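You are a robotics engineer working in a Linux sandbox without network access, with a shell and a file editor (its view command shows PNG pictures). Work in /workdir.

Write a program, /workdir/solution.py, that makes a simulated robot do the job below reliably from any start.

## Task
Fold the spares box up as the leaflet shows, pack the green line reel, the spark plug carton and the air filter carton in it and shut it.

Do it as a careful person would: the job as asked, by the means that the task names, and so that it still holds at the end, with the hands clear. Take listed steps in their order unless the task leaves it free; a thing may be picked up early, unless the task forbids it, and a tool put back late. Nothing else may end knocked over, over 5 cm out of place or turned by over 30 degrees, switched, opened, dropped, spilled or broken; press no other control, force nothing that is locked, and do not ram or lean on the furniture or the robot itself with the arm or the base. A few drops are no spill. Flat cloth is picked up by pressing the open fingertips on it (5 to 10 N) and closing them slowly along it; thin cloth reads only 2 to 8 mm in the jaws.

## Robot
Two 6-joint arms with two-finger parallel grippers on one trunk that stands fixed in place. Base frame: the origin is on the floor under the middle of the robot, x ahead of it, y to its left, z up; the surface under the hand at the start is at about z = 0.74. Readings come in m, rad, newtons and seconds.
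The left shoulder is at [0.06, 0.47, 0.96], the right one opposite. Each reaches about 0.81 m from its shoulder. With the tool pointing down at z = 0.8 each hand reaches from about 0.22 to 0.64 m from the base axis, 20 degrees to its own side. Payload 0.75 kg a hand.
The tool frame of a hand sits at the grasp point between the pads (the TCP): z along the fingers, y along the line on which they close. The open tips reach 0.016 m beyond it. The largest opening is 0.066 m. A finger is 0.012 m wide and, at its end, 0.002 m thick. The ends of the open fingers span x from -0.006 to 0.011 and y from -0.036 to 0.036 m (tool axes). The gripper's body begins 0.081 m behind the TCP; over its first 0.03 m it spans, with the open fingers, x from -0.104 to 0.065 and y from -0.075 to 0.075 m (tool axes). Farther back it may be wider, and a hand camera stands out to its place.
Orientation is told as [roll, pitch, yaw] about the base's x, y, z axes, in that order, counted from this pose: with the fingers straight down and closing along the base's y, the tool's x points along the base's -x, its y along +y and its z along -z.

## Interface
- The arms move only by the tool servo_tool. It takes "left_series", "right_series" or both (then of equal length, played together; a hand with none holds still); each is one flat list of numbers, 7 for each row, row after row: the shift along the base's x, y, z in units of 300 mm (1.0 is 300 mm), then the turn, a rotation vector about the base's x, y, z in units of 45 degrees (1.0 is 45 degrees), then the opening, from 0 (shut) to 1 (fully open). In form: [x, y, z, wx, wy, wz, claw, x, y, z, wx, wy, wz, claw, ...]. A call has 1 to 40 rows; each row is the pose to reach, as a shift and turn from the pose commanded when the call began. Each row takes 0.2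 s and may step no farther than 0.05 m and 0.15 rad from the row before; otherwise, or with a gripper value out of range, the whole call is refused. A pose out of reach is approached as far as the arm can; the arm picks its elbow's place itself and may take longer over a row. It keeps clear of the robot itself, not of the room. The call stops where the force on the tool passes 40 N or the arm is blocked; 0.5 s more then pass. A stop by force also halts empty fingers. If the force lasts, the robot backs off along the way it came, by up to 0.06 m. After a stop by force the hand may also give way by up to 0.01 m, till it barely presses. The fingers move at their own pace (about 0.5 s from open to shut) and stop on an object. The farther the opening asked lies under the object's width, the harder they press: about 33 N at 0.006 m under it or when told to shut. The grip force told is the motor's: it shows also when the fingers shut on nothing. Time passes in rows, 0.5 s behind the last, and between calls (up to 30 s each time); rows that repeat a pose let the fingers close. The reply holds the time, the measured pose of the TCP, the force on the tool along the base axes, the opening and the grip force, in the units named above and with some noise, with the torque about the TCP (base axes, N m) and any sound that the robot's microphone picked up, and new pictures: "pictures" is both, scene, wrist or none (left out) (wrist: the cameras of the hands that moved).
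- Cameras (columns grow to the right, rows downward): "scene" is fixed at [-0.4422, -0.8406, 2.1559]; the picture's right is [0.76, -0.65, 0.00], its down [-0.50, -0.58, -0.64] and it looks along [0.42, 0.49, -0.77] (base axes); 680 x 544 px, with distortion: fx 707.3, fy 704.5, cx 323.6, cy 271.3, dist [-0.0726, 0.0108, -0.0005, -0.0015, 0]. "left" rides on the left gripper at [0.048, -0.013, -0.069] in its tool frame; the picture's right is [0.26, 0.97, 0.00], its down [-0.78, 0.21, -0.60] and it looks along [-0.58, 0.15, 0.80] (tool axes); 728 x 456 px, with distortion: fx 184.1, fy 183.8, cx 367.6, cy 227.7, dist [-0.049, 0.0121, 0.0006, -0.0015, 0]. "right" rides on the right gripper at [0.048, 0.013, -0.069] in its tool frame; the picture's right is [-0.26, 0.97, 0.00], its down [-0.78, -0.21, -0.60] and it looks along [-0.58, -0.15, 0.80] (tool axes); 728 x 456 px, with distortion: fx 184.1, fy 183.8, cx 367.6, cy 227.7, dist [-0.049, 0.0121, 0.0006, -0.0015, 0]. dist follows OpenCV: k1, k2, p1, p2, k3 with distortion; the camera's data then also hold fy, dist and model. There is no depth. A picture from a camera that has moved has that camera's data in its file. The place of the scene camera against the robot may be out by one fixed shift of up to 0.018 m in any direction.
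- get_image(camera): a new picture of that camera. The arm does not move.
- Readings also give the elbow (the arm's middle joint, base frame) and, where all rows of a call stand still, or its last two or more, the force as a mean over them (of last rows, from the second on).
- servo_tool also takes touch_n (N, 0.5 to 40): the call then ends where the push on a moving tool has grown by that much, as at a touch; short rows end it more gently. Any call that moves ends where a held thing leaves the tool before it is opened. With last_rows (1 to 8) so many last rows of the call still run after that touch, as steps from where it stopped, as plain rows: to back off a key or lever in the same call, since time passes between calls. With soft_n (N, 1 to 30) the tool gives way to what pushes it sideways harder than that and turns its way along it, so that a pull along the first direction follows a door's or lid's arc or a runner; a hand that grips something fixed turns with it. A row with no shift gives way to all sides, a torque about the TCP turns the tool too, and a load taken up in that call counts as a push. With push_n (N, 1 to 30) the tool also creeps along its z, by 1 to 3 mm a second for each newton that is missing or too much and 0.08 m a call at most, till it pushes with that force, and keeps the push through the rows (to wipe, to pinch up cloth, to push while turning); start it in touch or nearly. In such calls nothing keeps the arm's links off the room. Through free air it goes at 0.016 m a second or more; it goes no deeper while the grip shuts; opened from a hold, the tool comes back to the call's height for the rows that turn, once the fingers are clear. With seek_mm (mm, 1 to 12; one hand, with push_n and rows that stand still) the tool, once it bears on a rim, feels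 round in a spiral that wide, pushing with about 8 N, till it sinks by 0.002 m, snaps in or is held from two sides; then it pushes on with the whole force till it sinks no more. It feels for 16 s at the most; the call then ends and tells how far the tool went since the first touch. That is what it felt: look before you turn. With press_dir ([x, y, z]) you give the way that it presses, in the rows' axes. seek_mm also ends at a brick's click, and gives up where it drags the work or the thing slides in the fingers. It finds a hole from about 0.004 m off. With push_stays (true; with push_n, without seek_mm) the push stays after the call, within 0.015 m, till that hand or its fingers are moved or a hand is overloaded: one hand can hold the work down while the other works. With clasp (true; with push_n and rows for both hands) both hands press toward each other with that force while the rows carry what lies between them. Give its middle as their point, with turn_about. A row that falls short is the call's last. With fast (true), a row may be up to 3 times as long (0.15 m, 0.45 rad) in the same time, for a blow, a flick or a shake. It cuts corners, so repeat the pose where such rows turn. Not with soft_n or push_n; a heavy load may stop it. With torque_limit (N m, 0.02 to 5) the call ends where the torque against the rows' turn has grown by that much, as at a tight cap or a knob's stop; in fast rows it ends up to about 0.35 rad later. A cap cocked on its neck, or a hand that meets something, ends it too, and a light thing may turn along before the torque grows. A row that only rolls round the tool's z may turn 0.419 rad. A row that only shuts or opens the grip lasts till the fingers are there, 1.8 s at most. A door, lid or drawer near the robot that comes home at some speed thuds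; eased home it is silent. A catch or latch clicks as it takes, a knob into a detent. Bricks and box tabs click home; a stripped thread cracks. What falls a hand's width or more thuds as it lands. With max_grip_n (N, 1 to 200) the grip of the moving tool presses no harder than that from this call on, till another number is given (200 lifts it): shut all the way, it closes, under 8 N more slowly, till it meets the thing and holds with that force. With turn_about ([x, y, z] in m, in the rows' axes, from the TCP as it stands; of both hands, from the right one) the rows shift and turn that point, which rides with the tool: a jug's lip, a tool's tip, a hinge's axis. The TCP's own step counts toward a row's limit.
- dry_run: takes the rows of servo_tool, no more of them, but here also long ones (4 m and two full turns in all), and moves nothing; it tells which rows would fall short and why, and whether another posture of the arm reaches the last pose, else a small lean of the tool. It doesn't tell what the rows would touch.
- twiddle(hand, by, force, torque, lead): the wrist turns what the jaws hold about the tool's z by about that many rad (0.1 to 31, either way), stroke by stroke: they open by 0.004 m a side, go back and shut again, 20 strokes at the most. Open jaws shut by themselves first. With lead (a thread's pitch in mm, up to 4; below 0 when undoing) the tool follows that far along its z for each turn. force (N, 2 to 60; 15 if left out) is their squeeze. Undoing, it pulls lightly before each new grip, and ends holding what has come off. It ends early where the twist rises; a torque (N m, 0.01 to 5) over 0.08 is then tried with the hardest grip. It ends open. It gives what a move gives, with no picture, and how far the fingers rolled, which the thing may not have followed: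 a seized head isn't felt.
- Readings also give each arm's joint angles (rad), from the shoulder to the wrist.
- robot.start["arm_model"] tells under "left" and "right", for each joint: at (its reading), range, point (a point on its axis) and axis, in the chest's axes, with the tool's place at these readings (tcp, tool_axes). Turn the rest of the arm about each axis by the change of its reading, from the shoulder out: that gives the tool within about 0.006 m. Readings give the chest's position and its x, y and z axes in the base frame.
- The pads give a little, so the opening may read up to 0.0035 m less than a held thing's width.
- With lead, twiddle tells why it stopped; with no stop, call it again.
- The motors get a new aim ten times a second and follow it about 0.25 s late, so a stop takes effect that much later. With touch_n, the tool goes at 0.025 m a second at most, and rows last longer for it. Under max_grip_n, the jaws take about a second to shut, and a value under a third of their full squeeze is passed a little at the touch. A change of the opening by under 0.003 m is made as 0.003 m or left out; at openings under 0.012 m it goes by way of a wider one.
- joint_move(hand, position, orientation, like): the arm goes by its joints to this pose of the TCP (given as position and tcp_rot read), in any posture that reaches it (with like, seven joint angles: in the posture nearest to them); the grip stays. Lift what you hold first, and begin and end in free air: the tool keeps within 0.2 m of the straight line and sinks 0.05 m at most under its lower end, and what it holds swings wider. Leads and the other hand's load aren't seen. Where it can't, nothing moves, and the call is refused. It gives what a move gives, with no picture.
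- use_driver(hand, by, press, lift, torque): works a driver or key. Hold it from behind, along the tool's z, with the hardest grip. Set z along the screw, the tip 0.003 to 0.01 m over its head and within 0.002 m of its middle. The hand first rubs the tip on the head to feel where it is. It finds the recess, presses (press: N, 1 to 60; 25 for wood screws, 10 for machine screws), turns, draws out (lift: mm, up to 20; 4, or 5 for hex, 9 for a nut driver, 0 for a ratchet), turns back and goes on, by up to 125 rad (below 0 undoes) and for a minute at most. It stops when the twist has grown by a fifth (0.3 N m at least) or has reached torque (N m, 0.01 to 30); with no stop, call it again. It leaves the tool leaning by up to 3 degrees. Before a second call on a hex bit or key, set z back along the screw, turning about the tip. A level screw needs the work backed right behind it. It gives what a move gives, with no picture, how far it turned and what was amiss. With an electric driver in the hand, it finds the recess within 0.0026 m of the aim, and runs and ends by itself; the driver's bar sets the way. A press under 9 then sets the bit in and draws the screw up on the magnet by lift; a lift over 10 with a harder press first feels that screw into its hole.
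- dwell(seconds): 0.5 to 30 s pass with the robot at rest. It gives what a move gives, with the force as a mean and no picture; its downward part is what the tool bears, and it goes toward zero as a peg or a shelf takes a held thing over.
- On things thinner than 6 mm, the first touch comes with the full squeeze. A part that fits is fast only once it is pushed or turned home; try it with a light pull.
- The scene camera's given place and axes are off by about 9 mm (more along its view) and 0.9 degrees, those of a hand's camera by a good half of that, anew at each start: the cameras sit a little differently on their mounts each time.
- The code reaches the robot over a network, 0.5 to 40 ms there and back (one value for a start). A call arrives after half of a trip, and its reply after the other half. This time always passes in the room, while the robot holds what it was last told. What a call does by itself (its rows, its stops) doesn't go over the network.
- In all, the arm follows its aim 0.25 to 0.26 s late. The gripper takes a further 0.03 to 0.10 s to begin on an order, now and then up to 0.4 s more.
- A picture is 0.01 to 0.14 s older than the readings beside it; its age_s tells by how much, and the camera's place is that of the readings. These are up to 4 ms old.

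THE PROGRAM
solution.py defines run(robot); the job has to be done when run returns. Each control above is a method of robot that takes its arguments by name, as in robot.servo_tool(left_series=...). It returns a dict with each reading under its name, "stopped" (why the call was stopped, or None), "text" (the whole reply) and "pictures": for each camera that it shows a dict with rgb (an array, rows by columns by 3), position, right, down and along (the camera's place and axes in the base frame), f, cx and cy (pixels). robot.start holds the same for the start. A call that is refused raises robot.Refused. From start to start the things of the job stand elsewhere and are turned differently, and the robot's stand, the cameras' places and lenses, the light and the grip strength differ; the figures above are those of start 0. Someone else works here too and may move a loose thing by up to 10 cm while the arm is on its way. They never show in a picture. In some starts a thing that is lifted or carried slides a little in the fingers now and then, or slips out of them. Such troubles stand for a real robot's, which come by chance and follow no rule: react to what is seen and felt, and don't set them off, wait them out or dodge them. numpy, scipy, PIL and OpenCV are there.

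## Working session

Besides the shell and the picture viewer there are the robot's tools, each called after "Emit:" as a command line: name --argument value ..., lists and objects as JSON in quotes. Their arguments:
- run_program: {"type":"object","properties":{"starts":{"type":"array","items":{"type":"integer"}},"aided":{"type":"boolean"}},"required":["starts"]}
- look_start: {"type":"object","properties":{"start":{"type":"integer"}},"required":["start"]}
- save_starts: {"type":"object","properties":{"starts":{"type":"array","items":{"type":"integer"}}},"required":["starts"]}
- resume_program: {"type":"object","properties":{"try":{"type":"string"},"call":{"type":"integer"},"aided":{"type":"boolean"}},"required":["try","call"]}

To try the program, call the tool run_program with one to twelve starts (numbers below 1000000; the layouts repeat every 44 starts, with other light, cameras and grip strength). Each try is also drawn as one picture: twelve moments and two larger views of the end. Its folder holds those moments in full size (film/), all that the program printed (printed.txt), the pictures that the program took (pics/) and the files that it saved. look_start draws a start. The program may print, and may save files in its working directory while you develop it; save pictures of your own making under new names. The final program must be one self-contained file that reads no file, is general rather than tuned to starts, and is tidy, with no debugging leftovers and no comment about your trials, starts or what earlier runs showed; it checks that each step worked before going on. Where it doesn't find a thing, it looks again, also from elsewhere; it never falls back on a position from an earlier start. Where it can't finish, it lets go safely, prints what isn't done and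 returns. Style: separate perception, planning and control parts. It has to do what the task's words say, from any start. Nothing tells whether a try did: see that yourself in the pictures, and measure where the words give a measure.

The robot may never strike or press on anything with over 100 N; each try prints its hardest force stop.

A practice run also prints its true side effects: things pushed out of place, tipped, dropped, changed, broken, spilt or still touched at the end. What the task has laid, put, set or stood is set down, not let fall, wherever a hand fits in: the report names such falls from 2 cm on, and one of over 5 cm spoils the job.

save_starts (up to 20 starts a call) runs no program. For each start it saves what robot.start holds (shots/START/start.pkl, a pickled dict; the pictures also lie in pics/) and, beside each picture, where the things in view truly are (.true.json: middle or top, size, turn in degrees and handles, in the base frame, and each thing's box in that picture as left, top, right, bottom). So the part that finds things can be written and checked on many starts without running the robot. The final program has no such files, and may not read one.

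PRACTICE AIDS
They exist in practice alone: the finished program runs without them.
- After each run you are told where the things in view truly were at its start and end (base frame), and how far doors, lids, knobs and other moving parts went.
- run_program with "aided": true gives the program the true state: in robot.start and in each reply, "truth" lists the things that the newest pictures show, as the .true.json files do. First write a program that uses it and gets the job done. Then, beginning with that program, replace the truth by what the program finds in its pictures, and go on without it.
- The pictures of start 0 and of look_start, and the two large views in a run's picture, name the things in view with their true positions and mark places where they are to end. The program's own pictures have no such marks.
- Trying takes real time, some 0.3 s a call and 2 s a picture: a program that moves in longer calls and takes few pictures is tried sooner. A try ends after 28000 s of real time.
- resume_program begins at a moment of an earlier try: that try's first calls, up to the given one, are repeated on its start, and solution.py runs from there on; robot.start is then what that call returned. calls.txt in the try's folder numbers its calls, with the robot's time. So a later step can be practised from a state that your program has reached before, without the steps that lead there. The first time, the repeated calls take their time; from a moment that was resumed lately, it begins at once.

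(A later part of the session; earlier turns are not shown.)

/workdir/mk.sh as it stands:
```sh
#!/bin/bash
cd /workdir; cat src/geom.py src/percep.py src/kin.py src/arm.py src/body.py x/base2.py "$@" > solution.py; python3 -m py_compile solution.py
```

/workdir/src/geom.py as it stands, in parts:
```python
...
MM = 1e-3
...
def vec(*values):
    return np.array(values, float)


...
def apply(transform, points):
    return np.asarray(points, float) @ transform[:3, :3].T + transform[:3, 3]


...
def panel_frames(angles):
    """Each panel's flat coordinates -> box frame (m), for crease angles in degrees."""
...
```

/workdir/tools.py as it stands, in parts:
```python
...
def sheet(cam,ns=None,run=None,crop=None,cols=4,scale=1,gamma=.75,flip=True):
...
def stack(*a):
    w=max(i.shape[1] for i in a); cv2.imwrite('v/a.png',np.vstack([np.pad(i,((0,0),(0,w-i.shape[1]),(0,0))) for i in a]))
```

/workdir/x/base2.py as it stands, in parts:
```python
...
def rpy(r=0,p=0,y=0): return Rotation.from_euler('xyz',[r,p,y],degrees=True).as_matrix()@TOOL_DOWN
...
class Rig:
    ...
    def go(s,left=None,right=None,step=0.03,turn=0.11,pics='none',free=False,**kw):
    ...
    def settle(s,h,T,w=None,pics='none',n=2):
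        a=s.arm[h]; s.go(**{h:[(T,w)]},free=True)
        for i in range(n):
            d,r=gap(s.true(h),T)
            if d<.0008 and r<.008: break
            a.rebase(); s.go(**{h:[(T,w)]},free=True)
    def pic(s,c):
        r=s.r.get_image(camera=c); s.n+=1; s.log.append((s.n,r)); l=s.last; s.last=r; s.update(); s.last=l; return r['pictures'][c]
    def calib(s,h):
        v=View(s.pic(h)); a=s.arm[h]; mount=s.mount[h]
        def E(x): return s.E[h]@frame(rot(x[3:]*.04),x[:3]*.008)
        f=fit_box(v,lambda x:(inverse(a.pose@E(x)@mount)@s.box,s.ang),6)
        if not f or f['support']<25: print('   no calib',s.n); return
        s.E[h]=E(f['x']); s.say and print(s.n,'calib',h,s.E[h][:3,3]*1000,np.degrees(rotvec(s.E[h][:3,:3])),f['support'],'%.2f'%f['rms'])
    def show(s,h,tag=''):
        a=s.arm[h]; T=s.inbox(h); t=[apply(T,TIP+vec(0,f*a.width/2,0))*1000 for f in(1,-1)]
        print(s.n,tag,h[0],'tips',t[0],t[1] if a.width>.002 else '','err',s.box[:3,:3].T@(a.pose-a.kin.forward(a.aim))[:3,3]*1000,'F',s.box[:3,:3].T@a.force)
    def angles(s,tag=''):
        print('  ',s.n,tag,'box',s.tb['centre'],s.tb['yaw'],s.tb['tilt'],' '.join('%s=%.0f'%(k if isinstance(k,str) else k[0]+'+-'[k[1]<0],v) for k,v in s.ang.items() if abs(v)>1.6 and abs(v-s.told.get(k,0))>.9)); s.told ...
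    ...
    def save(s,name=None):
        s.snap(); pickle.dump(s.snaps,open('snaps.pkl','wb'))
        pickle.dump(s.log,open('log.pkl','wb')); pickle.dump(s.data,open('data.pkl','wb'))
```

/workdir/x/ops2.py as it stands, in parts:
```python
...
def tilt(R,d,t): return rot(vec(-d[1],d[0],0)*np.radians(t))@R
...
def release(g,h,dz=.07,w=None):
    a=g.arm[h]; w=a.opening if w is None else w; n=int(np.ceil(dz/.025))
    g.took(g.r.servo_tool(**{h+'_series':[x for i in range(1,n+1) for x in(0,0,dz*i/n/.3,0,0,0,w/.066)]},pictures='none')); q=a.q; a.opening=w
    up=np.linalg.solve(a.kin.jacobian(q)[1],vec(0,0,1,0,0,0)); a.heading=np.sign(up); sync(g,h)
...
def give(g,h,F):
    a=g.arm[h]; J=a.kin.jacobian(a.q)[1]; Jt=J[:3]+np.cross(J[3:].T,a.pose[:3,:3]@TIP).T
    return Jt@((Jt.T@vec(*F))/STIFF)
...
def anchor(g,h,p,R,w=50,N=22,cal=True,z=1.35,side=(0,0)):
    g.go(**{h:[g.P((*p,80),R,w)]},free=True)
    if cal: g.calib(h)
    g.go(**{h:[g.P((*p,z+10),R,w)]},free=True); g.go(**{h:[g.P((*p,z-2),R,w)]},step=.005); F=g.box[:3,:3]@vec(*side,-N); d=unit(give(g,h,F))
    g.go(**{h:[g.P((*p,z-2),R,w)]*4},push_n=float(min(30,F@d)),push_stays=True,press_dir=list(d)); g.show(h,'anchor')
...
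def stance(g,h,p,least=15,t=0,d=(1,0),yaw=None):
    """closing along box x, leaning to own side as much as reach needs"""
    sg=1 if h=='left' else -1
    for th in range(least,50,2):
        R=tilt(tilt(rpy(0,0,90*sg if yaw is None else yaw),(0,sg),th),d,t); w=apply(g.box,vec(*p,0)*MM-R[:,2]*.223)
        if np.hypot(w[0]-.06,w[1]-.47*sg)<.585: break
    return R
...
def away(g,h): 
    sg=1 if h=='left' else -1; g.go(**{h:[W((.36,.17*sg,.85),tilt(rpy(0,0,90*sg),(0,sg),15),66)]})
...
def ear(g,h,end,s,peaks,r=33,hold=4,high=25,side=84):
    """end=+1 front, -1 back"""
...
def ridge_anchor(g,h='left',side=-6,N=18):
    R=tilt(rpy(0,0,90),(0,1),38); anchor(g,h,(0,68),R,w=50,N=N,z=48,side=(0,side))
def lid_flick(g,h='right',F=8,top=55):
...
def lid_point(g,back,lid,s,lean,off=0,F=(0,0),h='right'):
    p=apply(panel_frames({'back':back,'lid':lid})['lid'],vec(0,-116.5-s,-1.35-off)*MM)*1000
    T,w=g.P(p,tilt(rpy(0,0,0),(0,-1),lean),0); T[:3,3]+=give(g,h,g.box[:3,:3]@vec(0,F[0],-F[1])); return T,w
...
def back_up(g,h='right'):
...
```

View /workdir/v/a.png

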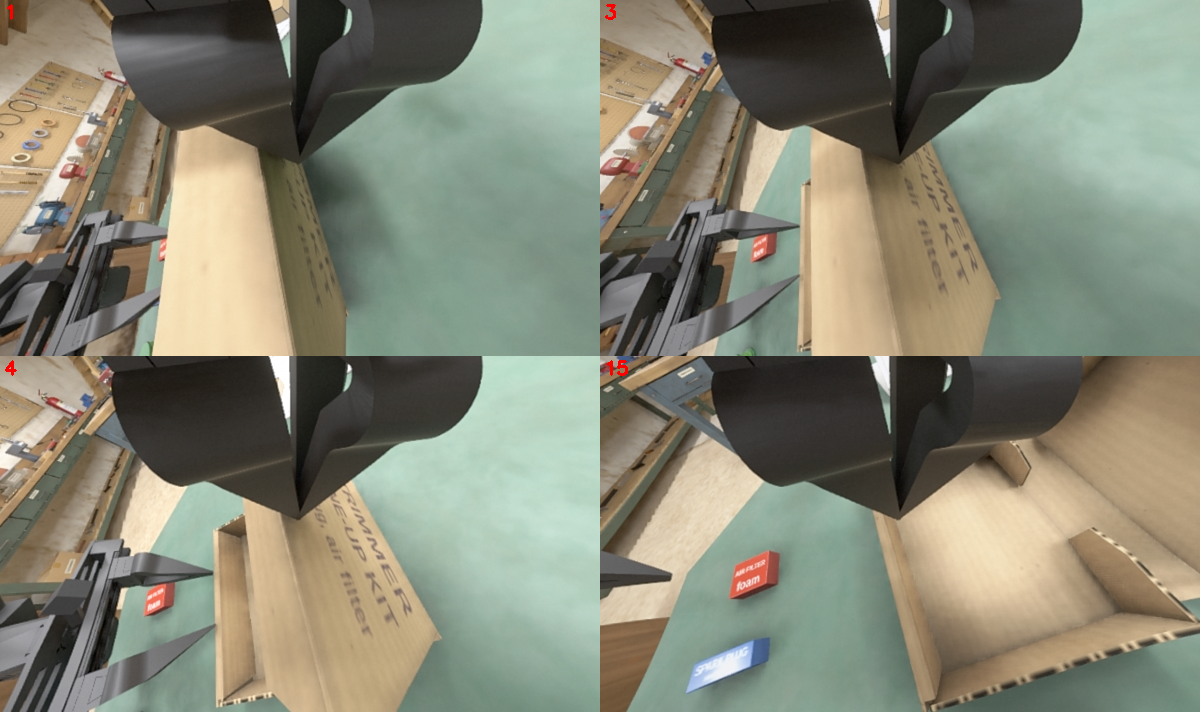

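```bash
cd /workdir; python3 -c "
from tools import *
stack(sheet('scene',run='runs/057_start8',scale=2,crop=(150,130,600,480)),sheet('right',[51,52,53],run='runs/057_start8',cols=3,scale=.6))
import pickle
L=pickle.load(open('runs/057_start8/log.pkl','rb'))
for t in L[-1][1]['truth']: print({k:v for k,v in t.items() if k not in('box',)})
" | cut -c1-330
```

```text
{'name': 'spares box', 'centre': [0.372, 0.046, 0.741], 'size': [0.163, 0.143, 0.003], 'yaw': -178.0, 'tilt': 0, 'foot_top_z': [0.74, 0.743]}
{'name': 'green line reel', 'centre': [0.268, 0.31, 0.749], 'size': [0.048, 0.048, 0.018], 'yaw': -109.0, 'tilt': 0, 'foot_top_z': [0.74, 0.758]}
{'name': 'spares box inside', 'top': [0.372, 0.044, 0.743], 'size': [0.136, 0.106], 'yaw': -178.0}
{'name': 'spark plug carton', 'centre': [0.343, 0.301, 0.749], 'size': [0.066, 0.019, 0.019], 'yaw': -89.0, 'tilt': 0, 'foot_top_z': [0.74, 0.759]}
{'name': 'air filter carton', 'centre': [0.42, 0.288, 0.748], 'size': [0.05, 0.038, 0.017], 'yaw': -89.0, 'tilt': 0, 'foot_top_z': [0.74, 0.757]}
{'name': 'spares box wall top', 'centre': [0.37, 0.113, 0.787], 'moves': 'turns', 'axis': [1.0, 0.03, 0.0], 'pivot': [0.37, 0.117, 0.786], 'now': 88.3, 'shut_open': [90.0, 0.0]}
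{'name': 'spares box front wall', 'centre': [0.37, 0.117, 0.764], 'moves': 'turns', 'axis': [1.0, 0.03, 0.0], 'pivot': [0.37, 0.117, 0.741], 'now': 90.6, 'shut_open': [90.0, 0.0]}
{'name': 'spares box inner wall', 'centre': [0.371, 0.11, 0.764], 'handles': [[0.371, 0.11, 0.75]], 'moves': 'turns', 'axis': [1.0, 0.03, 0.0], 'pivot': [0.371, 0.11, 0.787], 'now': 90.7, 'shut_open': [90.0, 0.0]}
{'name': 'spares box right front ear', 'centre': [0.317, 0.112, 0.764], 'handles': [[0.339, 0.113, 0.76]], 'moves': 'turns', 'axis': [0.01, 0.0, -1.0], 'pivot': [0.289, 0.112, 0.765], 'now': 90.3, 'shut_open': [90.0, 0.0]}
{'name': 'spares box lid', 'centre': [0.375, -0.057, 0.842], 'moves': 'turns', 'axis': [-1.0, -0.03, 0.0], 'pivot': [0.375, -0.056, 0.775], 'now': 40.1, 'shut_open': [90.0, 0.0]}
{'name': 'spares box back wall', 'centre': [0.375, -0.041, 0.759], 'moves': 'turns', 'axis': [-1.0, -0.03, 0.0], 'pivot': [0.374, -0.026, 0.741], 'now': 48.7, 'shut_open': [90.0, 0.0]}
{'name': 'spares box left back ear', 'centre': [0.43, -0.019, 0.763], 'handles': [[0.411, -0.019, 0.753]], 'moves': 'turns', 'axis': [0.03, 0.0, -1.0], 'pivot': [0.455, -0.02, 0.765], 'now': 93.6, 'shut_open': [90.0, 0.0]}
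{'name': 'spares box right back ear', 'centre': [0.318, -0.023, 0.764], 'handles': [[0.337, -0.021, 0.76]], 'moves': 'turns', 'axis': [-0.01, 0.0, 1.0], 'pivot': [0.292, -0.025, 0.765], 'now': 93.4, 'shut_open': [90.0, 0.0]}
{'name': 'spares box left lid wing', 'centre': [0.448, -0.038, 0.845], 'handles': [[0.446, -0.027, 0.856]], 'moves': 'turns', 'axis': [0.0, -0.02, 1.0], 'pivot': [0.452, -0.055, 0.842], 'now': 100.8, 'shut_open': [90.0, 0.0]}
{'name': 'spares box right lid wing', 'centre': [0.301, -0.043, 0.845], 'handles': [[0.303, -0.031, 0.856]], 'moves': 'turns', 'axis': [0.0, 0.02, -1.0], 'pivot': [0.298, -0.059, 0.842], 'now': 100.9, 'shut_open': [90.0, 0.0]}
{'name': 'spares box left side', 'centre': [0.453, 0.048, 0.764], 'moves': 'turns', 'axis': [0.03, -1.0, 0.0], 'pivot': [0.454, 0.048, 0.741], 'now': 91.7, 'shut_open': [90.0, 0.0]}
```

View /workdir/v/a.png

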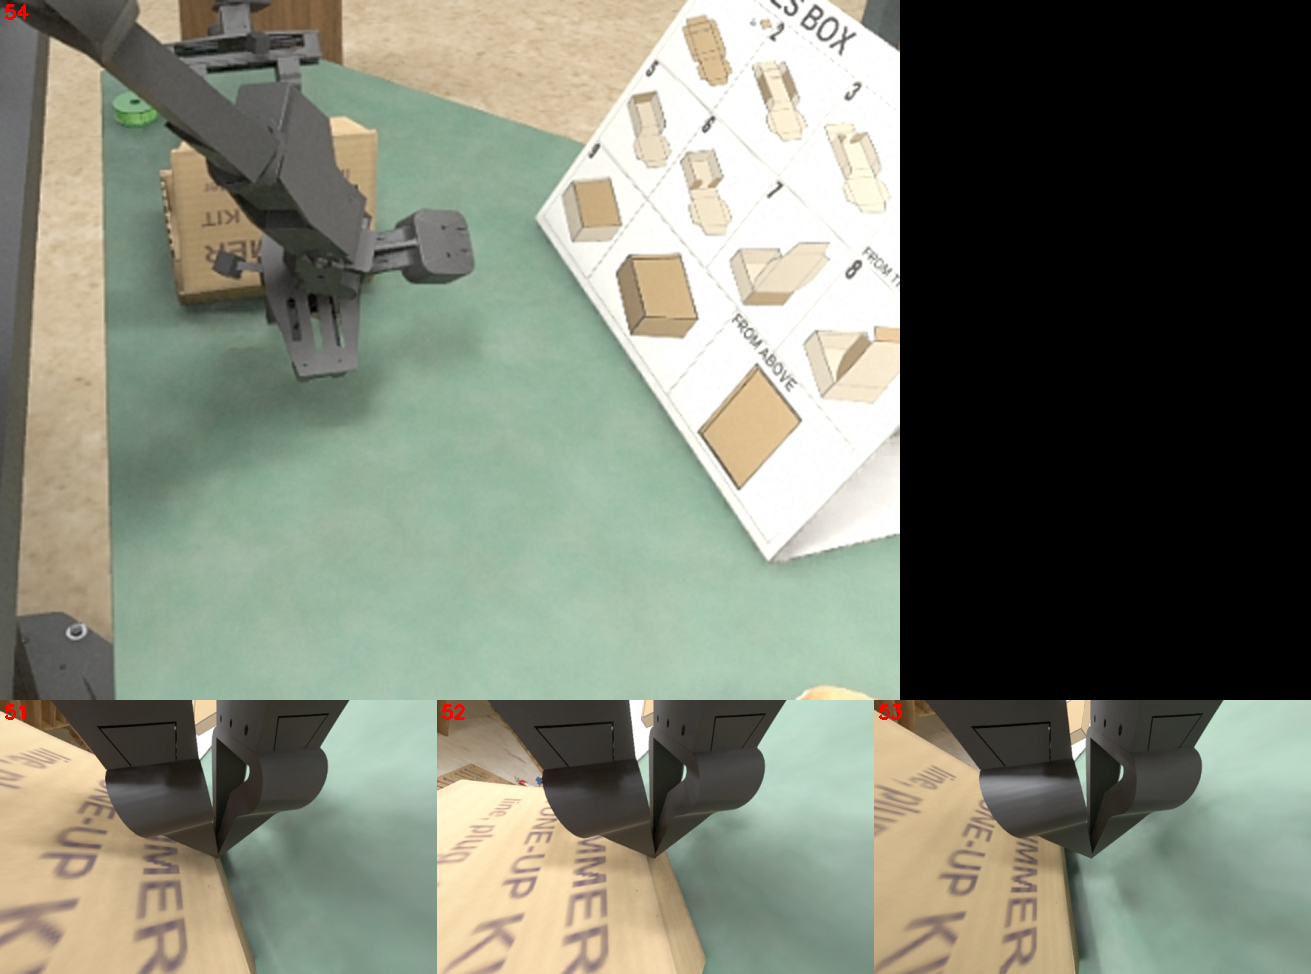

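```bash
cd /workdir
cat > x/e18.py <<'E'
def run(robot):
  g=Rig(robot,8,'057_start8'); h='right'
  try:
    release(g,'left',.04); R=tilt(rpy(0,0,90),(0,1),35)
    g.go(left=[g.P((0,95,80),R,50)],free=True); g.calib('left'); g.settle('left',*g.P((0,84,30),R,50)); g.go(left=[g.P((0,76,30),R,50)],step=.004); g.show('left')
    def B(b,r,lean,F=0,Fr=0):
        a=np.radians(b); T,w=g.P(apply(panel_frames({'back':b})['back'],vec(0,-71.6-r,-2.5)*MM)*1000,tilt(rpy(0,0,0),(0,-1),lean),0)
        T[:3,3]+=give(g,h,g.box[:3,:3]@vec(0,F*np.sin(a)+Fr*np.cos(a),F*np.cos(a)-Fr*np.sin(a))); return T,w
    def T(v,z,lean,F=0,N=0):
        T,w=g.P((0,v,z),tilt(rpy(0,0,0),(0,-1),lean),0); T[:3,3]+=give(g,h,g.box[:3,:3]@vec(0,F,-N)); return T,w
    g.go(right=[B(35,40,45),B(48,38,45)]+[B(b,38,45,1+b/25) for b in(55,62,70,78,86,91)],step=.008,pics='wrist'); g.show(h); g.angles()
    for way in([T(-73,42,45,5),T(-73,46,45,5)],[T(-72,50,45,5)],[T(-66,50,42,4,2)],[T(-60,49,38,3,4)],[T(-54,47,35,3,8)]):
        g.go(right=way,step=.003,pics='wrist'); g.show(h); g.angles()
    g.go(left=[g.P((0,85,40),R,50),g.P((0,85,75),R,50),g.P((0,55,70),R,50)],pics='wrist'); g.angles('left off')
    for F in(3,10,20):
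        P,w=g.P((0,54,48),R,50); P[:3,3]+=give(g,'left',(0,0,-F)); g.go(left=[(P,w)]*3,step=.004,pics='wrist'); g.show('left'); g.angles('F%d'%F)
    release(g,'right',.05); g.pic('right'); g.angles('right off'); release(g,'left',.07); g.pic('left'); g.angles('left off'); robot.dwell(seconds=5); g.pic('scene'); g.angles('end')
  finally: g.save()
E
./mk.sh x/ops2.py x/e18.py
```

```text
(no output)
```

Emit:
resume_program --try "057_start8" --call 445 --aided true

```text
start 8: the program ran to its end; ended at 625 s after 26 calls; force stops 0; side effects: spares box lid is still touched; picture: runs/058_start8/film.png
truly, at the start (base frame, m): spares box middle [0.425, -0.163, 0.741], turned -169.0 degrees; green line reel middle [0.348, 0.196, 0.749], turned -109.0 degrees; spares box inside top [0.425, -0.165, 0.743], turned -169.0 degrees; spark plug carton middle [0.446, 0.175, 0.749], turned -116.0 degrees; air filter carton middle [0.539, 0.202, 0.748], turned -74.0 degrees; spares box inner wall middle [0.397, -0.02, 0.741], turned to 0.0 degrees (shut 90.0, open 0.0); spares box right side middle [0.323, -0.183, 0.741], turned to 0.0 degrees (shut 90.0, open 0.0); spares box right front ear middle [0.304, -0.088, 0.741], turned to -0.0 degrees (shut 90.0, open 0.0); spares box wall top middle [0.402, -0.045, 0.741], turned to -0.0 degrees (shut 90.0, open 0.0); spares box front wall middle [0.407, -0.071, 0.741], turned to -0.0 degrees (shut 90.0, open 0.0); spares box right back ear middle [0.341, -0.275, 0.741], turned to 0.0 degrees (shut 90.0, open 0.0); spares box left front ear middle [0.509, -0.048, 0.741], turned to -0.0 degrees (shut 90.0, open 0.0); spares box back wall middle [0.443, -0.256, 0.741], turned to -0.0 degrees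 (shut 90.0, open 0.0); spares box left side middle [0.527, -0.143, 0.741], turned to 0.0 degrees (shut 90.0, open 0.0); spares box right lid wing middle [0.369, -0.364, 0.741], turned to 0.0 degrees (shut 90.0, open 0.0); spares box left back ear middle [0.545, -0.235, 0.741], turned to 0.0 degrees (shut 90.0, open 0.0)
truly, at the end (base frame, m): spares box middle [0.353, 0.099, 0.741], turned -178.0 degrees; green line reel middle [0.268, 0.31, 0.749], turned -109.0 degrees; spares box inside top [0.353, 0.097, 0.743], turned -178.0 degrees; spark plug carton middle [0.343, 0.301, 0.749], turned -89.0 degrees; spares box lid middle [0.357, -0.009, 0.841], turned to 38.4 degrees (shut 90.0, open 0.0); spares box wall top middle [0.351, 0.168, 0.787], turned to 88.2 degrees (shut 90.0, open 0.0); spares box back wall middle [0.356, 0.012, 0.758], turned to 46.5 degrees (shut 90.0, open 0.0); spares box inner wall middle [0.351, 0.164, 0.765], turned to 90.9 degrees (shut 90.0, open 0.0); spares box front wall middle [0.351, 0.171, 0.764], turned to 89.3 degrees (shut 90.0, open 0.0); spares box lid flap middle [0.357, 0.003, 0.905], turned to 101.3 degrees (shut 90.0, open 0.0); spares box right lid wing middle [0.283, 0.004, 0.845], turned to 100.9 degrees (shut 90.0, open 0.0); spares box right front ear middle [0.297, 0.165, 0.764], turned to 89.6 degrees (shut 90.0, open 0.0); spares box left back ear middle [0.411, 0.034, 0.763], turned to 93.5 degrees (shut 90.0, open 0.0); spares box right back ear middle [0.299, 0.03, 0.764], turned to 93.2 degrees (shut 90.0, open 0.0); spares box right side middle [0.271, 0.096, 0.764], turned to 89.2 degrees (shut 90.0, open 0.0); spares box left side middle [0.434, 0.102, 0.764], turned to 91.7 degrees (shut 90.0, open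 0.0)
truly, parts that move: spares box inner wall turns from 90 (shut) to 0 (open) degrees: 0 at the start, 0 to 90.9 on the way, 90.9 at the end; spares box right side turns from 90 (shut) to 0 (open) degrees: 0 at the start, 0 to 89.3 on the way, 89.2 at the end; spares box right front ear turns from 90 (shut) to 0 (open) degrees: -0 at the start, -0 to 90.3 on the way, 89.6 at the end; spares box wall top turns from 90 (shut) to 0 (open) degrees: -0 at the start, -0 to 88.4 on the way, 88.2 at the end; spares box front wall turns from 90 (shut) to 0 (open) degrees: -0 at the start, -0 to 90.6 on the way, 89.3 at the end; spares box right back ear turns from 90 (shut) to 0 (open) degrees: 0 at the start, -12.1 to 160.6 on the way, 93.2 at the end; spares box left front ear turns from 90 (shut) to 0 (open) degrees: -0 at the start, -0 to 90.2 on the way, 89.6 at the end; spares box back wall turns from 90 (shut) to 0 (open) degrees: -0 at the start, -0.2 to 90.7 on the way, 46.5 at the end
resumed 593.4 593.4
8  l tips [-23.9  76.5  30. ] [26.3 76.6 30.1] err [1.2 0.5 0. ] F [-2.4  2.4  1.8]
9  r tips [ -0.4 -70.9  37.2]  err [ 4.  -6.1 -3.3] F [-3.5 -6.4  2.4]
   9  box [0.368, 0.045, 0.742] -178.0 0 back=91
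10  r tips [ -0.8 -69.9  42.4]  err [ 2.3 -6.  -6.8] F [ 3.1  0.5 -3. ]
   10  box [0.365, 0.044, 0.744] -178.0 2 
11  r tips [ -0.5 -69.2  45.3]  err [ 0.7 -6.2 -7.9] F [ 0.  -4.4 -3.2]
   11  box [0.363, 0.044, 0.746] -178.0 3 
12  r tips [ -1.6 -69.3  44.7]  err [ 6.2 -8.6 -5.1] F [-3.7 -7.9  1.7]
   12  box [0.37, 0.045, 0.746] -178.0 3 
13  r tips [ -2.3 -71.4  40.3]  err [  8.5 -10.9  -5.1] F [-2.8 -9.1  1.6]
   13  box [0.373, 0.048, 0.744] -178.0 2 
14  r tips [ -2.8 -72.3  33.9]  err [ 11.4 -13.4  -3.9] F [ -4.6 -12.9   4.1]
   14  box [0.373, 0.05, 0.741] -177.0 0 
   15 left off box [0.36, 0.086, 0.742] -178.0 0 back=57 front=89
16  l tips [-26.8  53.4  45.4] [23.2 53.4 45.4] err [-0.2 -1.3  0.6] F [ 1.3 -2.1  4.7]
   16 F3 box [0.36, 0.087, 0.743] -178.0 2 back=55
17  l tips [-27.2  53.7  45.8] [22.8 54.  45.9] err [ 2.9 -5.4  6.7] F [ 1.4 -2.6  9.3]
   17 F10 box [0.36, 0.087, 0.744] -178.0 2 
18  l tips [-27.4  53.7  45.9] [22.6 54.6 46.5] err [  7.6 -10.3  16. ] F [ 2.  -2.7 17.2]
   18 F20 box [0.36, 0.087, 0.744] -178.0 2 
   21 right off box [0.36, 0.087, 0.743] -178.0 2 back=52
   24 left off box [0.353, 0.099, 0.741] -178.0 0 back=46 lid=38
   25 end box [0.353, 0.099, 0.741] -178.0 0
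```

```bash
cd /workdir
cat > x/e18.py <<'E'
def run(robot):
  g=Rig(robot,8,'057_start8'); h='right'
  try:
    release(g,'left',.04); R=tilt(rpy(0,0,90),(0,1),35)
    g.go(left=[g.P((0,95,80),R,50)],free=True); g.calib('left'); g.settle('left',*g.P((0,84,35),R,50)); g.go(left=[g.P((0,76,35),R,50)],step=.004)
    P=lambda *a,**k: lid_point(g,*a,**k); s=13
    g.settle(h,*P(49,40,s,48,8))
    for way in([P(49,40,s,48),P(55,42,s,48,F=(1,0)),P(62,44,s,48,F=(2,0))],[P(70,47,s,47,F=(3,0)),P(78,50,s,46,F=(3,0))],[P(85,53,s,45,F=(4,1)),P(91,56,s,44,F=(5,1))],[P(91,72,s,41,F=(5,3))],[P(91,90,s,38,F=(5,6))],[P(91,90,s,36,F=(4,10))]):
        g.go(right=way,step=.004,pics='wrist'); g.show(h); g.angles()
    if g.ang['lid']<75: return
    g.go(left=[g.P((0,85,40),R,50),g.P((0,85,75),R,50),g.P((0,55,70),R,50)],pics='wrist'); g.angles('left off')
    for F in(3,10,20):
        P,w=g.P((0,54,48),R,50); P[:3,3]+=give(g,'left',(0,0,-F)); g.go(left=[(P,w)]*3,step=.004,pics='wrist'); g.show('left'); g.angles('F%d'%F)
    release(g,'right',.05); g.pic('right'); g.angles('right off'); release(g,'left',.07); g.pic('left'); g.angles('left off'); robot.dwell(seconds=5); g.pic('scene'); g.angles('end')
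  finally: g.save()
E
./mk.sh x/ops2.py x/e18.py
```

```text
(no output)
```

Emit:
resume_program --try "057_start8" --call 445 --aided true

```text
start 8: the program ran to its end; ended at 626 s after 29 calls; force stops 0; side effects: spares box lid is still touched; picture: runs/059_start8/film.png
truly, at the start (base frame, m): spares box middle [0.425, -0.163, 0.741], turned -169.0 degrees; green line reel middle [0.348, 0.196, 0.749], turned -109.0 degrees; spares box inside top [0.425, -0.165, 0.743], turned -169.0 degrees; spark plug carton middle [0.446, 0.175, 0.749], turned -116.0 degrees; air filter carton middle [0.539, 0.202, 0.748], turned -74.0 degrees; spares box inner wall middle [0.397, -0.02, 0.741], turned to 0.0 degrees (shut 90.0, open 0.0); spares box right side middle [0.323, -0.183, 0.741], turned to 0.0 degrees (shut 90.0, open 0.0); spares box right front ear middle [0.304, -0.088, 0.741], turned to -0.0 degrees (shut 90.0, open 0.0); spares box wall top middle [0.402, -0.045, 0.741], turned to -0.0 degrees (shut 90.0, open 0.0); spares box front wall middle [0.407, -0.071, 0.741], turned to -0.0 degrees (shut 90.0, open 0.0); spares box right back ear middle [0.341, -0.275, 0.741], turned to 0.0 degrees (shut 90.0, open 0.0); spares box left front ear middle [0.509, -0.048, 0.741], turned to -0.0 degrees (shut 90.0, open 0.0); spares box back wall middle [0.443, -0.256, 0.741], turned to -0.0 degrees (shut 90.0, open 0.0); spares box left side middle [0.527, -0.143, 0.741], turned to 0.0 degrees (shut 90.0, open 0.0); spares box right lid wing middle [0.369, -0.364, 0.741], turned to 0.0 degrees (shut 90.0, open 0.0); spares box left back ear middle [0.545, -0.235, 0.741], turned to 0.0 degrees (shut 90.0, open 0.0)
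truly, at the end (base frame, m): spares box middle [0.367, 0.066, 0.741], turned -178.0 degrees; green line reel middle [0.268, 0.31, 0.749], turned -109.0 degrees; spares box inside top [0.367, 0.064, 0.743], turned -178.0 degrees; spark plug carton middle [0.343, 0.301, 0.749], turned -89.0 degrees; air filter carton middle [0.42, 0.288, 0.748], turned -89.0 degrees; spares box lid middle [0.37, 0.006, 0.839], turned to 58.3 degrees (shut 90.0, open 0.0); spares box wall top middle [0.364, 0.134, 0.787], turned to 89.2 degrees (shut 90.0, open 0.0); spares box back wall middle [0.371, -0.017, 0.761], turned to 61.6 degrees (shut 90.0, open 0.0); spares box inner wall middle [0.364, 0.13, 0.764], turned to 89.9 degrees (shut 90.0, open 0.0); spares box front wall middle [0.364, 0.137, 0.764], turned to 89.4 degrees (shut 90.0, open 0.0); spares box right lid wing middle [0.295, 0.019, 0.833], turned to 100.9 degrees (shut 90.0, open 0.0); spares box right back ear middle [0.314, -0.005, 0.764], turned to 88.8 degrees (shut 90.0, open 0.0); spares box left back ear middle [0.425, 0.0, 0.763], turned to 90.4 degrees (shut 90.0, open 0.0); spares box left lid wing middle [0.443, 0.025, 0.833], turned to 100.8 degrees (shut 90.0, open 0.0); spares box lid flap middle [0.368, 0.053, 0.884], turned to 101.0 degrees (shut 90.0, open 0.0); spares box right side middle [0.286, 0.062, 0.764], turned to 90.3 degrees (shut 90.0, open 0.0)
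truly, parts that move: spares box inner wall turns from 90 (shut) to 0 (open) degrees: 0 at the start, 0 to 90.9 on the way, 89.9 at the end; spares box right side turns from 90 (shut) to 0 (open) degrees: 0 at the start, 0 to 90.3 on the way, 90.3 at the end; spares box right front ear turns from 90 (shut) to 0 (open) degrees: -0 at the start, -0 to 90.3 on the way, 89.6 at the end; spares box wall top turns from 90 (shut) to 0 (open) degrees: -0 at the start, -0 to 90.7 on the way, 89.2 at the end; spares box front wall turns from 90 (shut) to 0 (open) degrees: -0 at the start, -0 to 90.6 on the way, 89.4 at the end; spares box right back ear turns from 90 (shut) to 0 (open) degrees: 0 at the start, 0 to 108.3 on the way, 88.8 at the end; spares box left front ear turns from 90 (shut) to 0 (open) degrees: -0 at the start, -0 to -0 on the way, -0 at the end; spares box back wall turns from 90 (shut) to 0 (open) degrees: -0 at the start, -0 to 91.4 on the way, 61.6 at the end
resumed 593.4 593.4
12  r tips [  1.1 -87.4  53.5]  err [ 3.  -2.3 -0.2] F [-1.8 -3.2  0.5]
   12  box [0.371, 0.043, 0.741] -178.0 0 back=67 front=89
13  r tips [  0.4 -70.7  57.5]  err [ 3.5 -2.6  0.7] F [-2.3 -4.9  2.5]
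   13  box [0.371, 0.044, 0.741] -178.0 0 back=87
14  r tips [ -0.9 -61.6  57.1]  err [ 8.8 -6.9  2.2] F [ -4.  -11.1   6.3]
   14  box [0.374, 0.047, 0.741] -177.0 0 back=91 front=90 lid=65
15  r tips [ -1.3 -60.7  54.7]  err [ 9.6 -6.7  5.4] F [ -5.7 -10.8   8. ]
   15  box [0.374, 0.047, 0.741] -177.0 0 back ear+=101 back ear-=101 lid=76
16  r tips [ -1.  -58.9  52.7]  err [11.5 -4.3 11.1] F [ -5.6 -11.   13.3]
   16  box [0.374, 0.047, 0.741] -177.0 0 back ear+=108 back ear-=108 lid=87
17  r tips [ -1.  -59.   52.2]  err [12.7 -0.6 16.2] F [-3.4 -9.9 16.4]
   17  box [0.374, 0.047, 0.741] -177.0 0 
   18 left off box [0.374, 0.048, 0.741] -177.0 0 front=89 lid=89
19  l tips [-28.4  53.2  47. ] [21.8 52.9 46.9] err [-1.6 -1.7  2.3] F [0.  0.9 5.7]
   19 F3 box [0.374, 0.049, 0.741] -177.0 0 lid=91
20  l tips [-28.5  53.1  46.9] [21.8 53.3 46.9] err [ 1.8 -6.6  9.3] F [ 1.5 -1.3 13.8]
   20 F10 box [0.374, 0.049, 0.741] -177.0 0 
21  l tips [-28.8  53.   46.6] [21.4 53.7 47. ] err [  6.5 -12.4  19.6] F [ 1.4 -1.7 19.6]
   21 F20 box [0.374, 0.049, 0.741] -177.0 0 top=90
   24 right off box [0.374, 0.048, 0.742] -178.0 0 back=90 back ear-=107 lid=92
   27 left off box [0.367, 0.065, 0.741] -178.0 0 back=63 top=89 back ear+=90 back ear-=89 lid=58
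   28 end box [0.367, 0.066, 0.741] -178.0 0 back=62
```

```bash
cd /workdir
cat > x/e19.py <<'E'
def run(robot):
  g=Rig(robot,8,'053_start8'); h='right'
  try:
    away(g,'right'); R=tilt(rpy(0,0,0),(0,-1),12); g.go(right=[g.P((0,-235,80),R,40)],free=True); anchor(g,'left',(0,-135),stance(g,'left',(0,-135),18),w=60,N=22,side=(0,4)); g.calib(h)
    A=lambda a,r=27: g.P((0,-249.5-r*np.cos(np.radians(a)),r*np.sin(np.radians(a))),R,0)
    for low in(55,35,15):
        a0=g.ang['flap']; g.go(right=[g.P((0,-225,60),R,0),A(a0+35)]+[A(a) for a in np.arange(a0+20,low-1,-10)],step=.01,pics='wrist'); g.angles('low'); robot.dwell(seconds=3)
        g.go(right=[A(a) for a in np.arange(low,125,15)]+[g.P((0,-235,70),R,0)],pics='wrist'); g.angles('set')
        if g.ang['flap']<74: break
    release(g,'left')
    for s in(1,-1):
        away(g,'right'); anchor(g,'left',(-25*s,13),stance(g,'left',(0,15),25),w=40,N=20); ear(g,'right',-1,s,(168,),r=42,high=30,side=89); release(g,'left')
    ridge_anchor(g); lid_flick(g); back_up(g); release(g,'left',.04)
    anchor(g,'left',(0,64.5),tilt(rpy(0,0,90),(0,1),31),w=50,N=14,z=48.5,side=(0,-2))
    P=lambda *a,**k: lid_point(g,*a,**k); s=13
    g.settle(h,*P(49,40,s,48,8))
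    for way in([P(49,40,s,48),P(55,42,s,48,F=(1,0)),P(62,44,s,48,F=(2,0)),P(70,47,s,47,F=(2,0)),P(78,50,s,46,F=(2,0))],[P(85,53,s,45,F=(2,1)),P(91,60,s,44,F=(2,2))],[P(91,75,s,41,F=(2,6))],[P(91,75,35,41,F=(4,5))],[P(91,76,60,41,F=(4,5))],[P(91,78,85,41,F=(4,6))],[P(91,82,85,41,F=(4,9))]):
        g.go(right=way,step=.005,pics='wrist'); g.show(h); g.angles()
    g.pic('left'); g.pic('scene')
  finally: g.save()
E
./mk.sh x/ops2.py x/e19.py
```

```text
(no output)
```

Emit:
resume_program --try "053_start8" --call 388 --aided true

```text
start 8: the program ran to its end; ended at 644 s after 90 calls; force stops 1, the hardest at 50 N; side effects: spares box roll is still touched; picture: runs/060_start8/film.png
truly, at the start (base frame, m): spares box middle [0.425, -0.163, 0.741], turned -169.0 degrees; green line reel middle [0.348, 0.196, 0.749], turned -109.0 degrees; spares box inside top [0.425, -0.165, 0.743], turned -169.0 degrees; spark plug carton middle [0.446, 0.175, 0.749], turned -116.0 degrees; air filter carton middle [0.539, 0.202, 0.748], turned -74.0 degrees; spares box inner wall middle [0.397, -0.02, 0.741], turned to 0.0 degrees (shut 90.0, open 0.0); spares box right side middle [0.323, -0.183, 0.741], turned to 0.0 degrees (shut 90.0, open 0.0); spares box right front ear middle [0.304, -0.088, 0.741], turned to -0.0 degrees (shut 90.0, open 0.0); spares box wall top middle [0.402, -0.045, 0.741], turned to -0.0 degrees (shut 90.0, open 0.0); spares box front wall middle [0.407, -0.071, 0.741], turned to -0.0 degrees (shut 90.0, open 0.0); spares box right back ear middle [0.341, -0.275, 0.741], turned to 0.0 degrees (shut 90.0, open 0.0); spares box left front ear middle [0.509, -0.048, 0.741], turned to -0.0 degrees (shut 90.0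, open 0.0); spares box back wall middle [0.443, -0.256, 0.741], turned to -0.0 degrees (shut 90.0, open 0.0); spares box left side middle [0.527, -0.143, 0.741], turned to 0.0 degrees (shut 90.0, open 0.0); spares box right lid wing middle [0.369, -0.364, 0.741], turned to 0.0 degrees (shut 90.0, open 0.0); spares box left back ear middle [0.545, -0.235, 0.741], turned to 0.0 degrees (shut 90.0, open 0.0)
truly, at the end (base frame, m): spares box middle [0.371, 0.045, 0.741], turned 176.0 degrees; green line reel middle [0.268, 0.31, 0.749], turned -109.0 degrees; spares box inside top [0.37, 0.043, 0.743], turned 176.0 degrees; spark plug carton middle [0.343, 0.301, 0.749], turned -89.0 degrees; air filter carton middle [0.42, 0.288, 0.748], turned -89.0 degrees; spares box wall top middle [0.376, 0.113, 0.787], turned to 88.1 degrees (shut 90.0, open 0.0); spares box front wall middle [0.376, 0.116, 0.764], turned to 90.6 degrees (shut 90.0, open 0.0); spares box inner wall middle [0.376, 0.109, 0.764], turned to 90.9 degrees (shut 90.0, open 0.0); spares box right front ear middle [0.323, 0.117, 0.764], turned to 90.1 degrees (shut 90.0, open 0.0); spares box right side middle [0.289, 0.052, 0.764], turned to 89.2 degrees (shut 90.0, open 0.0); spares box right back ear middle [0.309, -0.017, 0.764], turned to 93.1 degrees (shut 90.0, open 0.0); spares box left side middle [0.451, 0.039, 0.764], turned to 91.7 degrees (shut 90.0, open 0.0); spares box left back ear middle [0.421, -0.026, 0.763], turned to 92.4 degrees (shut 90.0, open 0.0); spares box back wall middle [0.363, -0.049, 0.742], turned to 0.0 degrees (shut 90.0, open 0.0); spares box lid middle [0.356, -0.138, 0.742], turned to -0.0 degrees (shut 90.0, open 0.0); spares box right lid wing middle [0.282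, -0.135, 0.758], turned to 100.9 degrees (shut 90.0, open 0.0)
truly, parts that move: spares box inner wall turns from 90 (shut) to 0 (open) degrees: 0 at the start, 0 to 90.9 on the way, 90.9 at the end; spares box right side turns from 90 (shut) to 0 (open) degrees: 0 at the start, 0 to 89.3 on the way, 89.2 at the end; spares box right front ear turns from 90 (shut) to 0 (open) degrees: -0 at the start, -0 to 90.1 on the way, 90.1 at the end; spares box wall top turns from 90 (shut) to 0 (open) degrees: -0 at the start, -0 to 88.4 on the way, 88.1 at the end; spares box front wall turns from 90 (shut) to 0 (open) degrees: -0 at the start, -0 to 90.6 on the way, 90.6 at the end; spares box right back ear turns from 90 (shut) to 0 (open) degrees: 0 at the start, -12.1 to 160.2 on the way, 93.1 at the end; spares box left front ear turns from 90 (shut) to 0 (open) degrees: -0 at the start, -0 to 90.1 on the way, 90.1 at the end; spares box back wall turns from 90 (shut) to 0 (open) degrees: -0 at the start, -0.1 to 0.1 on the way, 0 at the end
   25 e168 w 3.6 box [0.376, 0.033, 0.741] 172.0 0 back ear+=159 side+=91
   26 set box [0.377, 0.033, 0.741] 173.0 0 back ear+=92
34 anchor l tips [10.6  7.4  6.9] [50.2  7.7  8.1] err [ 5.1 -5.2  7.8] F [-0.  -1.4 15.8]
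   NEAR 40 4
40  r tips [-64.9 -35.9  29.6] [-62.1 -36.7  29.7] err [10.1 -7.8 -0.6] F [3.8 2.4 4.4]
   40 e168 w 2.9 box [0.374, 0.04, 0.741] 174.0 0 back ear-=160
   NEAR 41 4
   41 set box [0.374, 0.041, 0.741] 174.0 0 back ear-=93
48 anchor l tips [-25.   65.7  49.5] [25.2 66.4 50. ] err [-0.1 -1.9  3.4] F [-0.6  5.7 16.8]
55 pre r tips [  -4.7 -176.1   28.1] [  -4.3 -238.1    5.8] err [ 0.6 -0.3  0.7] F [-2.6 -2.9  0.6]
   56 top box [0.368, 0.046, 0.741] 175.0 0 front=90
   57 set box [0.368, 0.046, 0.741] 175.0 0 flap=31
   STOP 58 stopped in row 6 (right hand): the force on the tool passed its limit at 50 N (the readings are from after the
59  r tips [   1.4 -155.7   99.5]  err [3.3 2.5 2.5] F [-2.5 -1.7  1.9]
   59  box [0.37, 0.046, 0.741] 175.0 0 front=89 flap=50
60  r tips [   3.5 -121.5   35.3]  err [3.3 0.6 2. ] F [-1.  -3.3  2.6]
   60  box [0.37, 0.046, 0.741] 175.0 0 
61  r tips [   1.  -109.    11.2]  err [3.7 1.6 2.3] F [-1.5 -1.7  2.5]
   61  box [0.37, 0.046, 0.741] 175.0 0 
62  r tips [  0.5 -95.5  30.8]  err [ 3.1  0.8 -0.5] F [ 0.1 -0.2 -3.3]
   62  box [0.37, 0.046, 0.742] 175.0 0 
63  r tips [ -1.8 -79.9  40.7]  err [ 2.   1.6 -0.9] F [ 0.2 -0.3 -2.5]
   63  box [0.37, 0.046, 0.742] 175.0 0 
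64  r tips [ -3.2 -64.8  46. ]  err [2.3 0.6 1.2] F [-2.7 -3.3  1.2]
   64  box [0.37, 0.046, 0.742] 175.0 0 
   65 set box [0.37, 0.046, 0.742] 175.0 0 
72 anchor l tips [-24.5  62.4  51. ] [25.7 62.7 51.1] err [ 0.5 -1.9  4.4] F [-1.7  4.  15.1]
76  r tips [ -1.6 -70.9  55.5]  err [ 1.4 -0.5 -0.8] F [-3.1 -3.9  3. ]
   76  box [0.37, 0.045, 0.741] 176.0 0 front=91
77  r tips [ -3.1 -58.6  50.4]  err [ 0.7 -0.7 -0.8] F [-2.8 -4.7  2.1]
   77  box [0.37, 0.045, 0.741] 176.0 0 
78  r tips [ -4.7 -59.8  42.6]  err [ 1.  -0.8 -0.6] F [-2.7 -4.1  1.3]
   78  box [0.37, 0.045, 0.741] 176.0 0 
79  r tips [ -5.7 -36.   49.4]  err [ 0.9 -1.6 -1.6] F [-3.1 -4.   2.2]
   79  box [0.37, 0.045, 0.741] 176.0 0 
80  r tips [ -6.9 -11.9  53.2]  err [ 0.3 -2.  -2.8] F [-2.4 -4.5  1.3]
   80  box [0.371, 0.045, 0.741] 176.0 0 
81  r tips [-6.4 11.9 53.7]  err [ 0.9 -2.4 -3.8] F [-2.9 -5.5  1.9]
   81  box [0.371, 0.045, 0.741] 176.0 0 
82  r tips [-7.9 11.2 44.5]  err [ 0.9 -2.2 -3.4] F [0.9 0.7 2.2]
   82  box [0.371, 0.045, 0.741] 176.0 0
```

```bash
cd /workdir; head -16 runs/060_start8/printed.txt | cut -c1-200; sed -n 388,420p runs/060_start8/calls.txt | tr '\n' ';'; python3 -c "
from tools import *
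L=pickle.load(open('runs/060_start8/log.pkl','rb')); print([n for n,r in L if 'right' in r['pictures']])
stack(sheet('right',[9,10,12,13,15,50,51,56,57],run='runs/060_start8',cols=3,scale=.55))"
```

```text
resumed 487.1 487.1
   NEAR 3 3
7 anchor l tips [ -29.4 -138.4    5.3] [  32.  -138.7    6.4] err [ 1.1 -3.1  6.4] F [ 0.7 -1.5 15.3]
   9 low box [0.373, 0.026, 0.742] 173.0 0 flap=59
   10 set box [0.373, 0.026, 0.742] 173.0 0 flap=82
   11 low box [0.373, 0.026, 0.742] 173.0 0 flap=39
   12 set box [0.373, 0.026, 0.742] 173.0 0 flap=65
20 anchor l tips [-41.6   8.7   4.4] [-1.7  8.9  5.3] err [ 3.1 -3.9  5.2] F [-0.3 -1.  15.8]
25  r tips [ 70.2 -33.5  28.8] [ 66.7 -34.4  28.9] err [-4.7 -5.3 -1.2] F [-2.4 -5.9  6.9]
   25 e168 w 3.6 box [0.376, 0.033, 0.741] 172.0 0 back ear+=159 side+=91
   26 set box [0.377, 0.033, 0.741] 173.0 0 back ear+=92
34 anchor l tips [10.6  7.4  6.9] [50.2  7.7  8.1] err [ 5.1 -5.2  7.8] F [-0.  -1.4 15.8]
   NEAR 40 4
40  r tips [-64.9 -35.9  29.6] [-62.1 -36.7  29.7] err [10.1 -7.8 -0.6] F [3.8 2.4 4.4]
   40 e168 w 2.9 box [0.374, 0.04, 0.741] 174.0 0 back ear-=160
   NEAR 41 4
388 487.1 s joint_move;389 489.5 s servo_tool;390 492.8 s servo_tool;391 497.5 s servo_tool;392 497.5 s get_image;393 498.7 s servo_tool;394 499.8 s servo_tool;395 501.1 s servo_tool;396 501.1 s get_image;397 504.8 s servo_tool;398 508.3 s dwell;399 510.2 s servo_tool;400 513.3 s servo_tool;401 516.9 s dwell;402 519.0 s servo_tool;403 520.1 s servo_tool;404 520.8 s joint_move;405 524.4 s servo_tool;406 525.9 s servo_tool;407 525.9 s get_image;408 527.1 s servo_tool;409 528.2 s servo_tool;410 529.5 s servo_tool;411 535.9 s servo_tool;412 535.9 s get_image;413 536.9 s servo_tool;414 538.0 s servo_tool;415 544.6 s servo_tool;416 549.1 s dwell;417 553.9 s servo_tool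;418 555.1 s servo_tool;419 555.8 s joint_move;420 559.3 s servo_tool;[8, 9, 10, 11, 12, 22, 25, 26, 36, 40, 41, 50, 56, 57, 59, 60, 61, 62, 63, 64, 65, 76, 77, 78, 79, 80, 81, 82]
```

View /workdir/v/a.png

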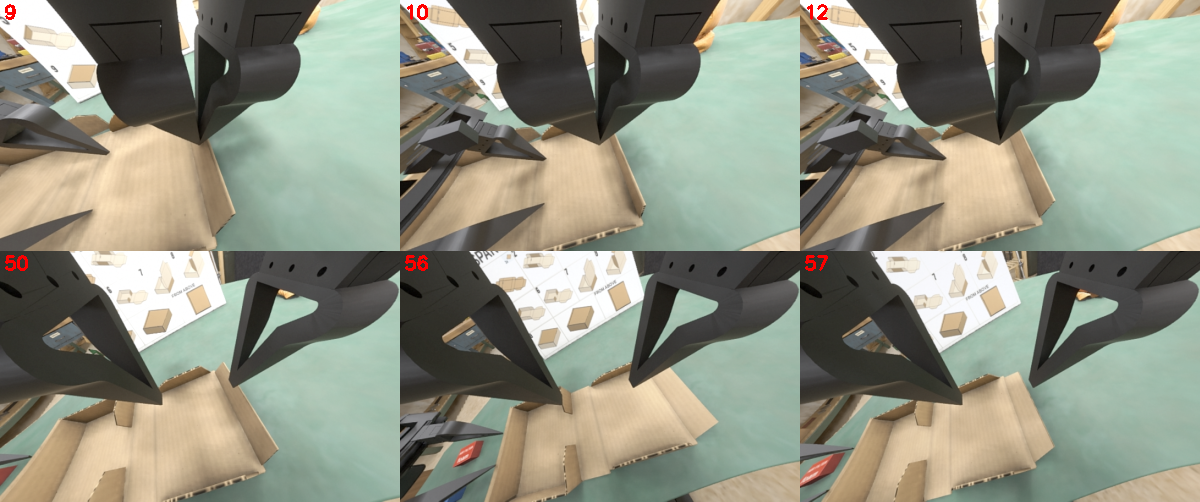

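```bash
cd /workdir; sed -n 432,446p runs/060_start8/calls.txt | tr '\n' ';'; python3 -c "
import pickle
L=pickle.load(open('runs/060_start8/log.pkl','rb')); print([(n,r.get('t')) for n,r in L if 41<=n<=57]); print(sorted(pickle.load(open('runs/060_start8/snaps.pkl','rb')))[38:52])"
```

```text
432 578.9 s dwell;433 582.9 s servo_tool;434 584.0 s servo_tool;435 584.7 s joint_move;436 585.8 s servo_tool;437 585.8 s get_image;438 586.6 s servo_tool;439 587.8 s servo_tool;440 589.1 s servo_tool;441 590.8 s servo_tool;442 590.8 s get_image;443 592.1 s servo_tool;444 592.9 s servo_tool;445 593.6 s servo_tool;446 594.9 s servo_tool;[(41, 582.9), (45, None), (50, None), (56, 600.4), (57, 605.5)]
[592.9, 593.6, 594.9, 597.1, 600.4, 605.5, 607.4, 610.6, 612.5, 614.3, 615.8, 616.9, 618.1, 626.5]
```

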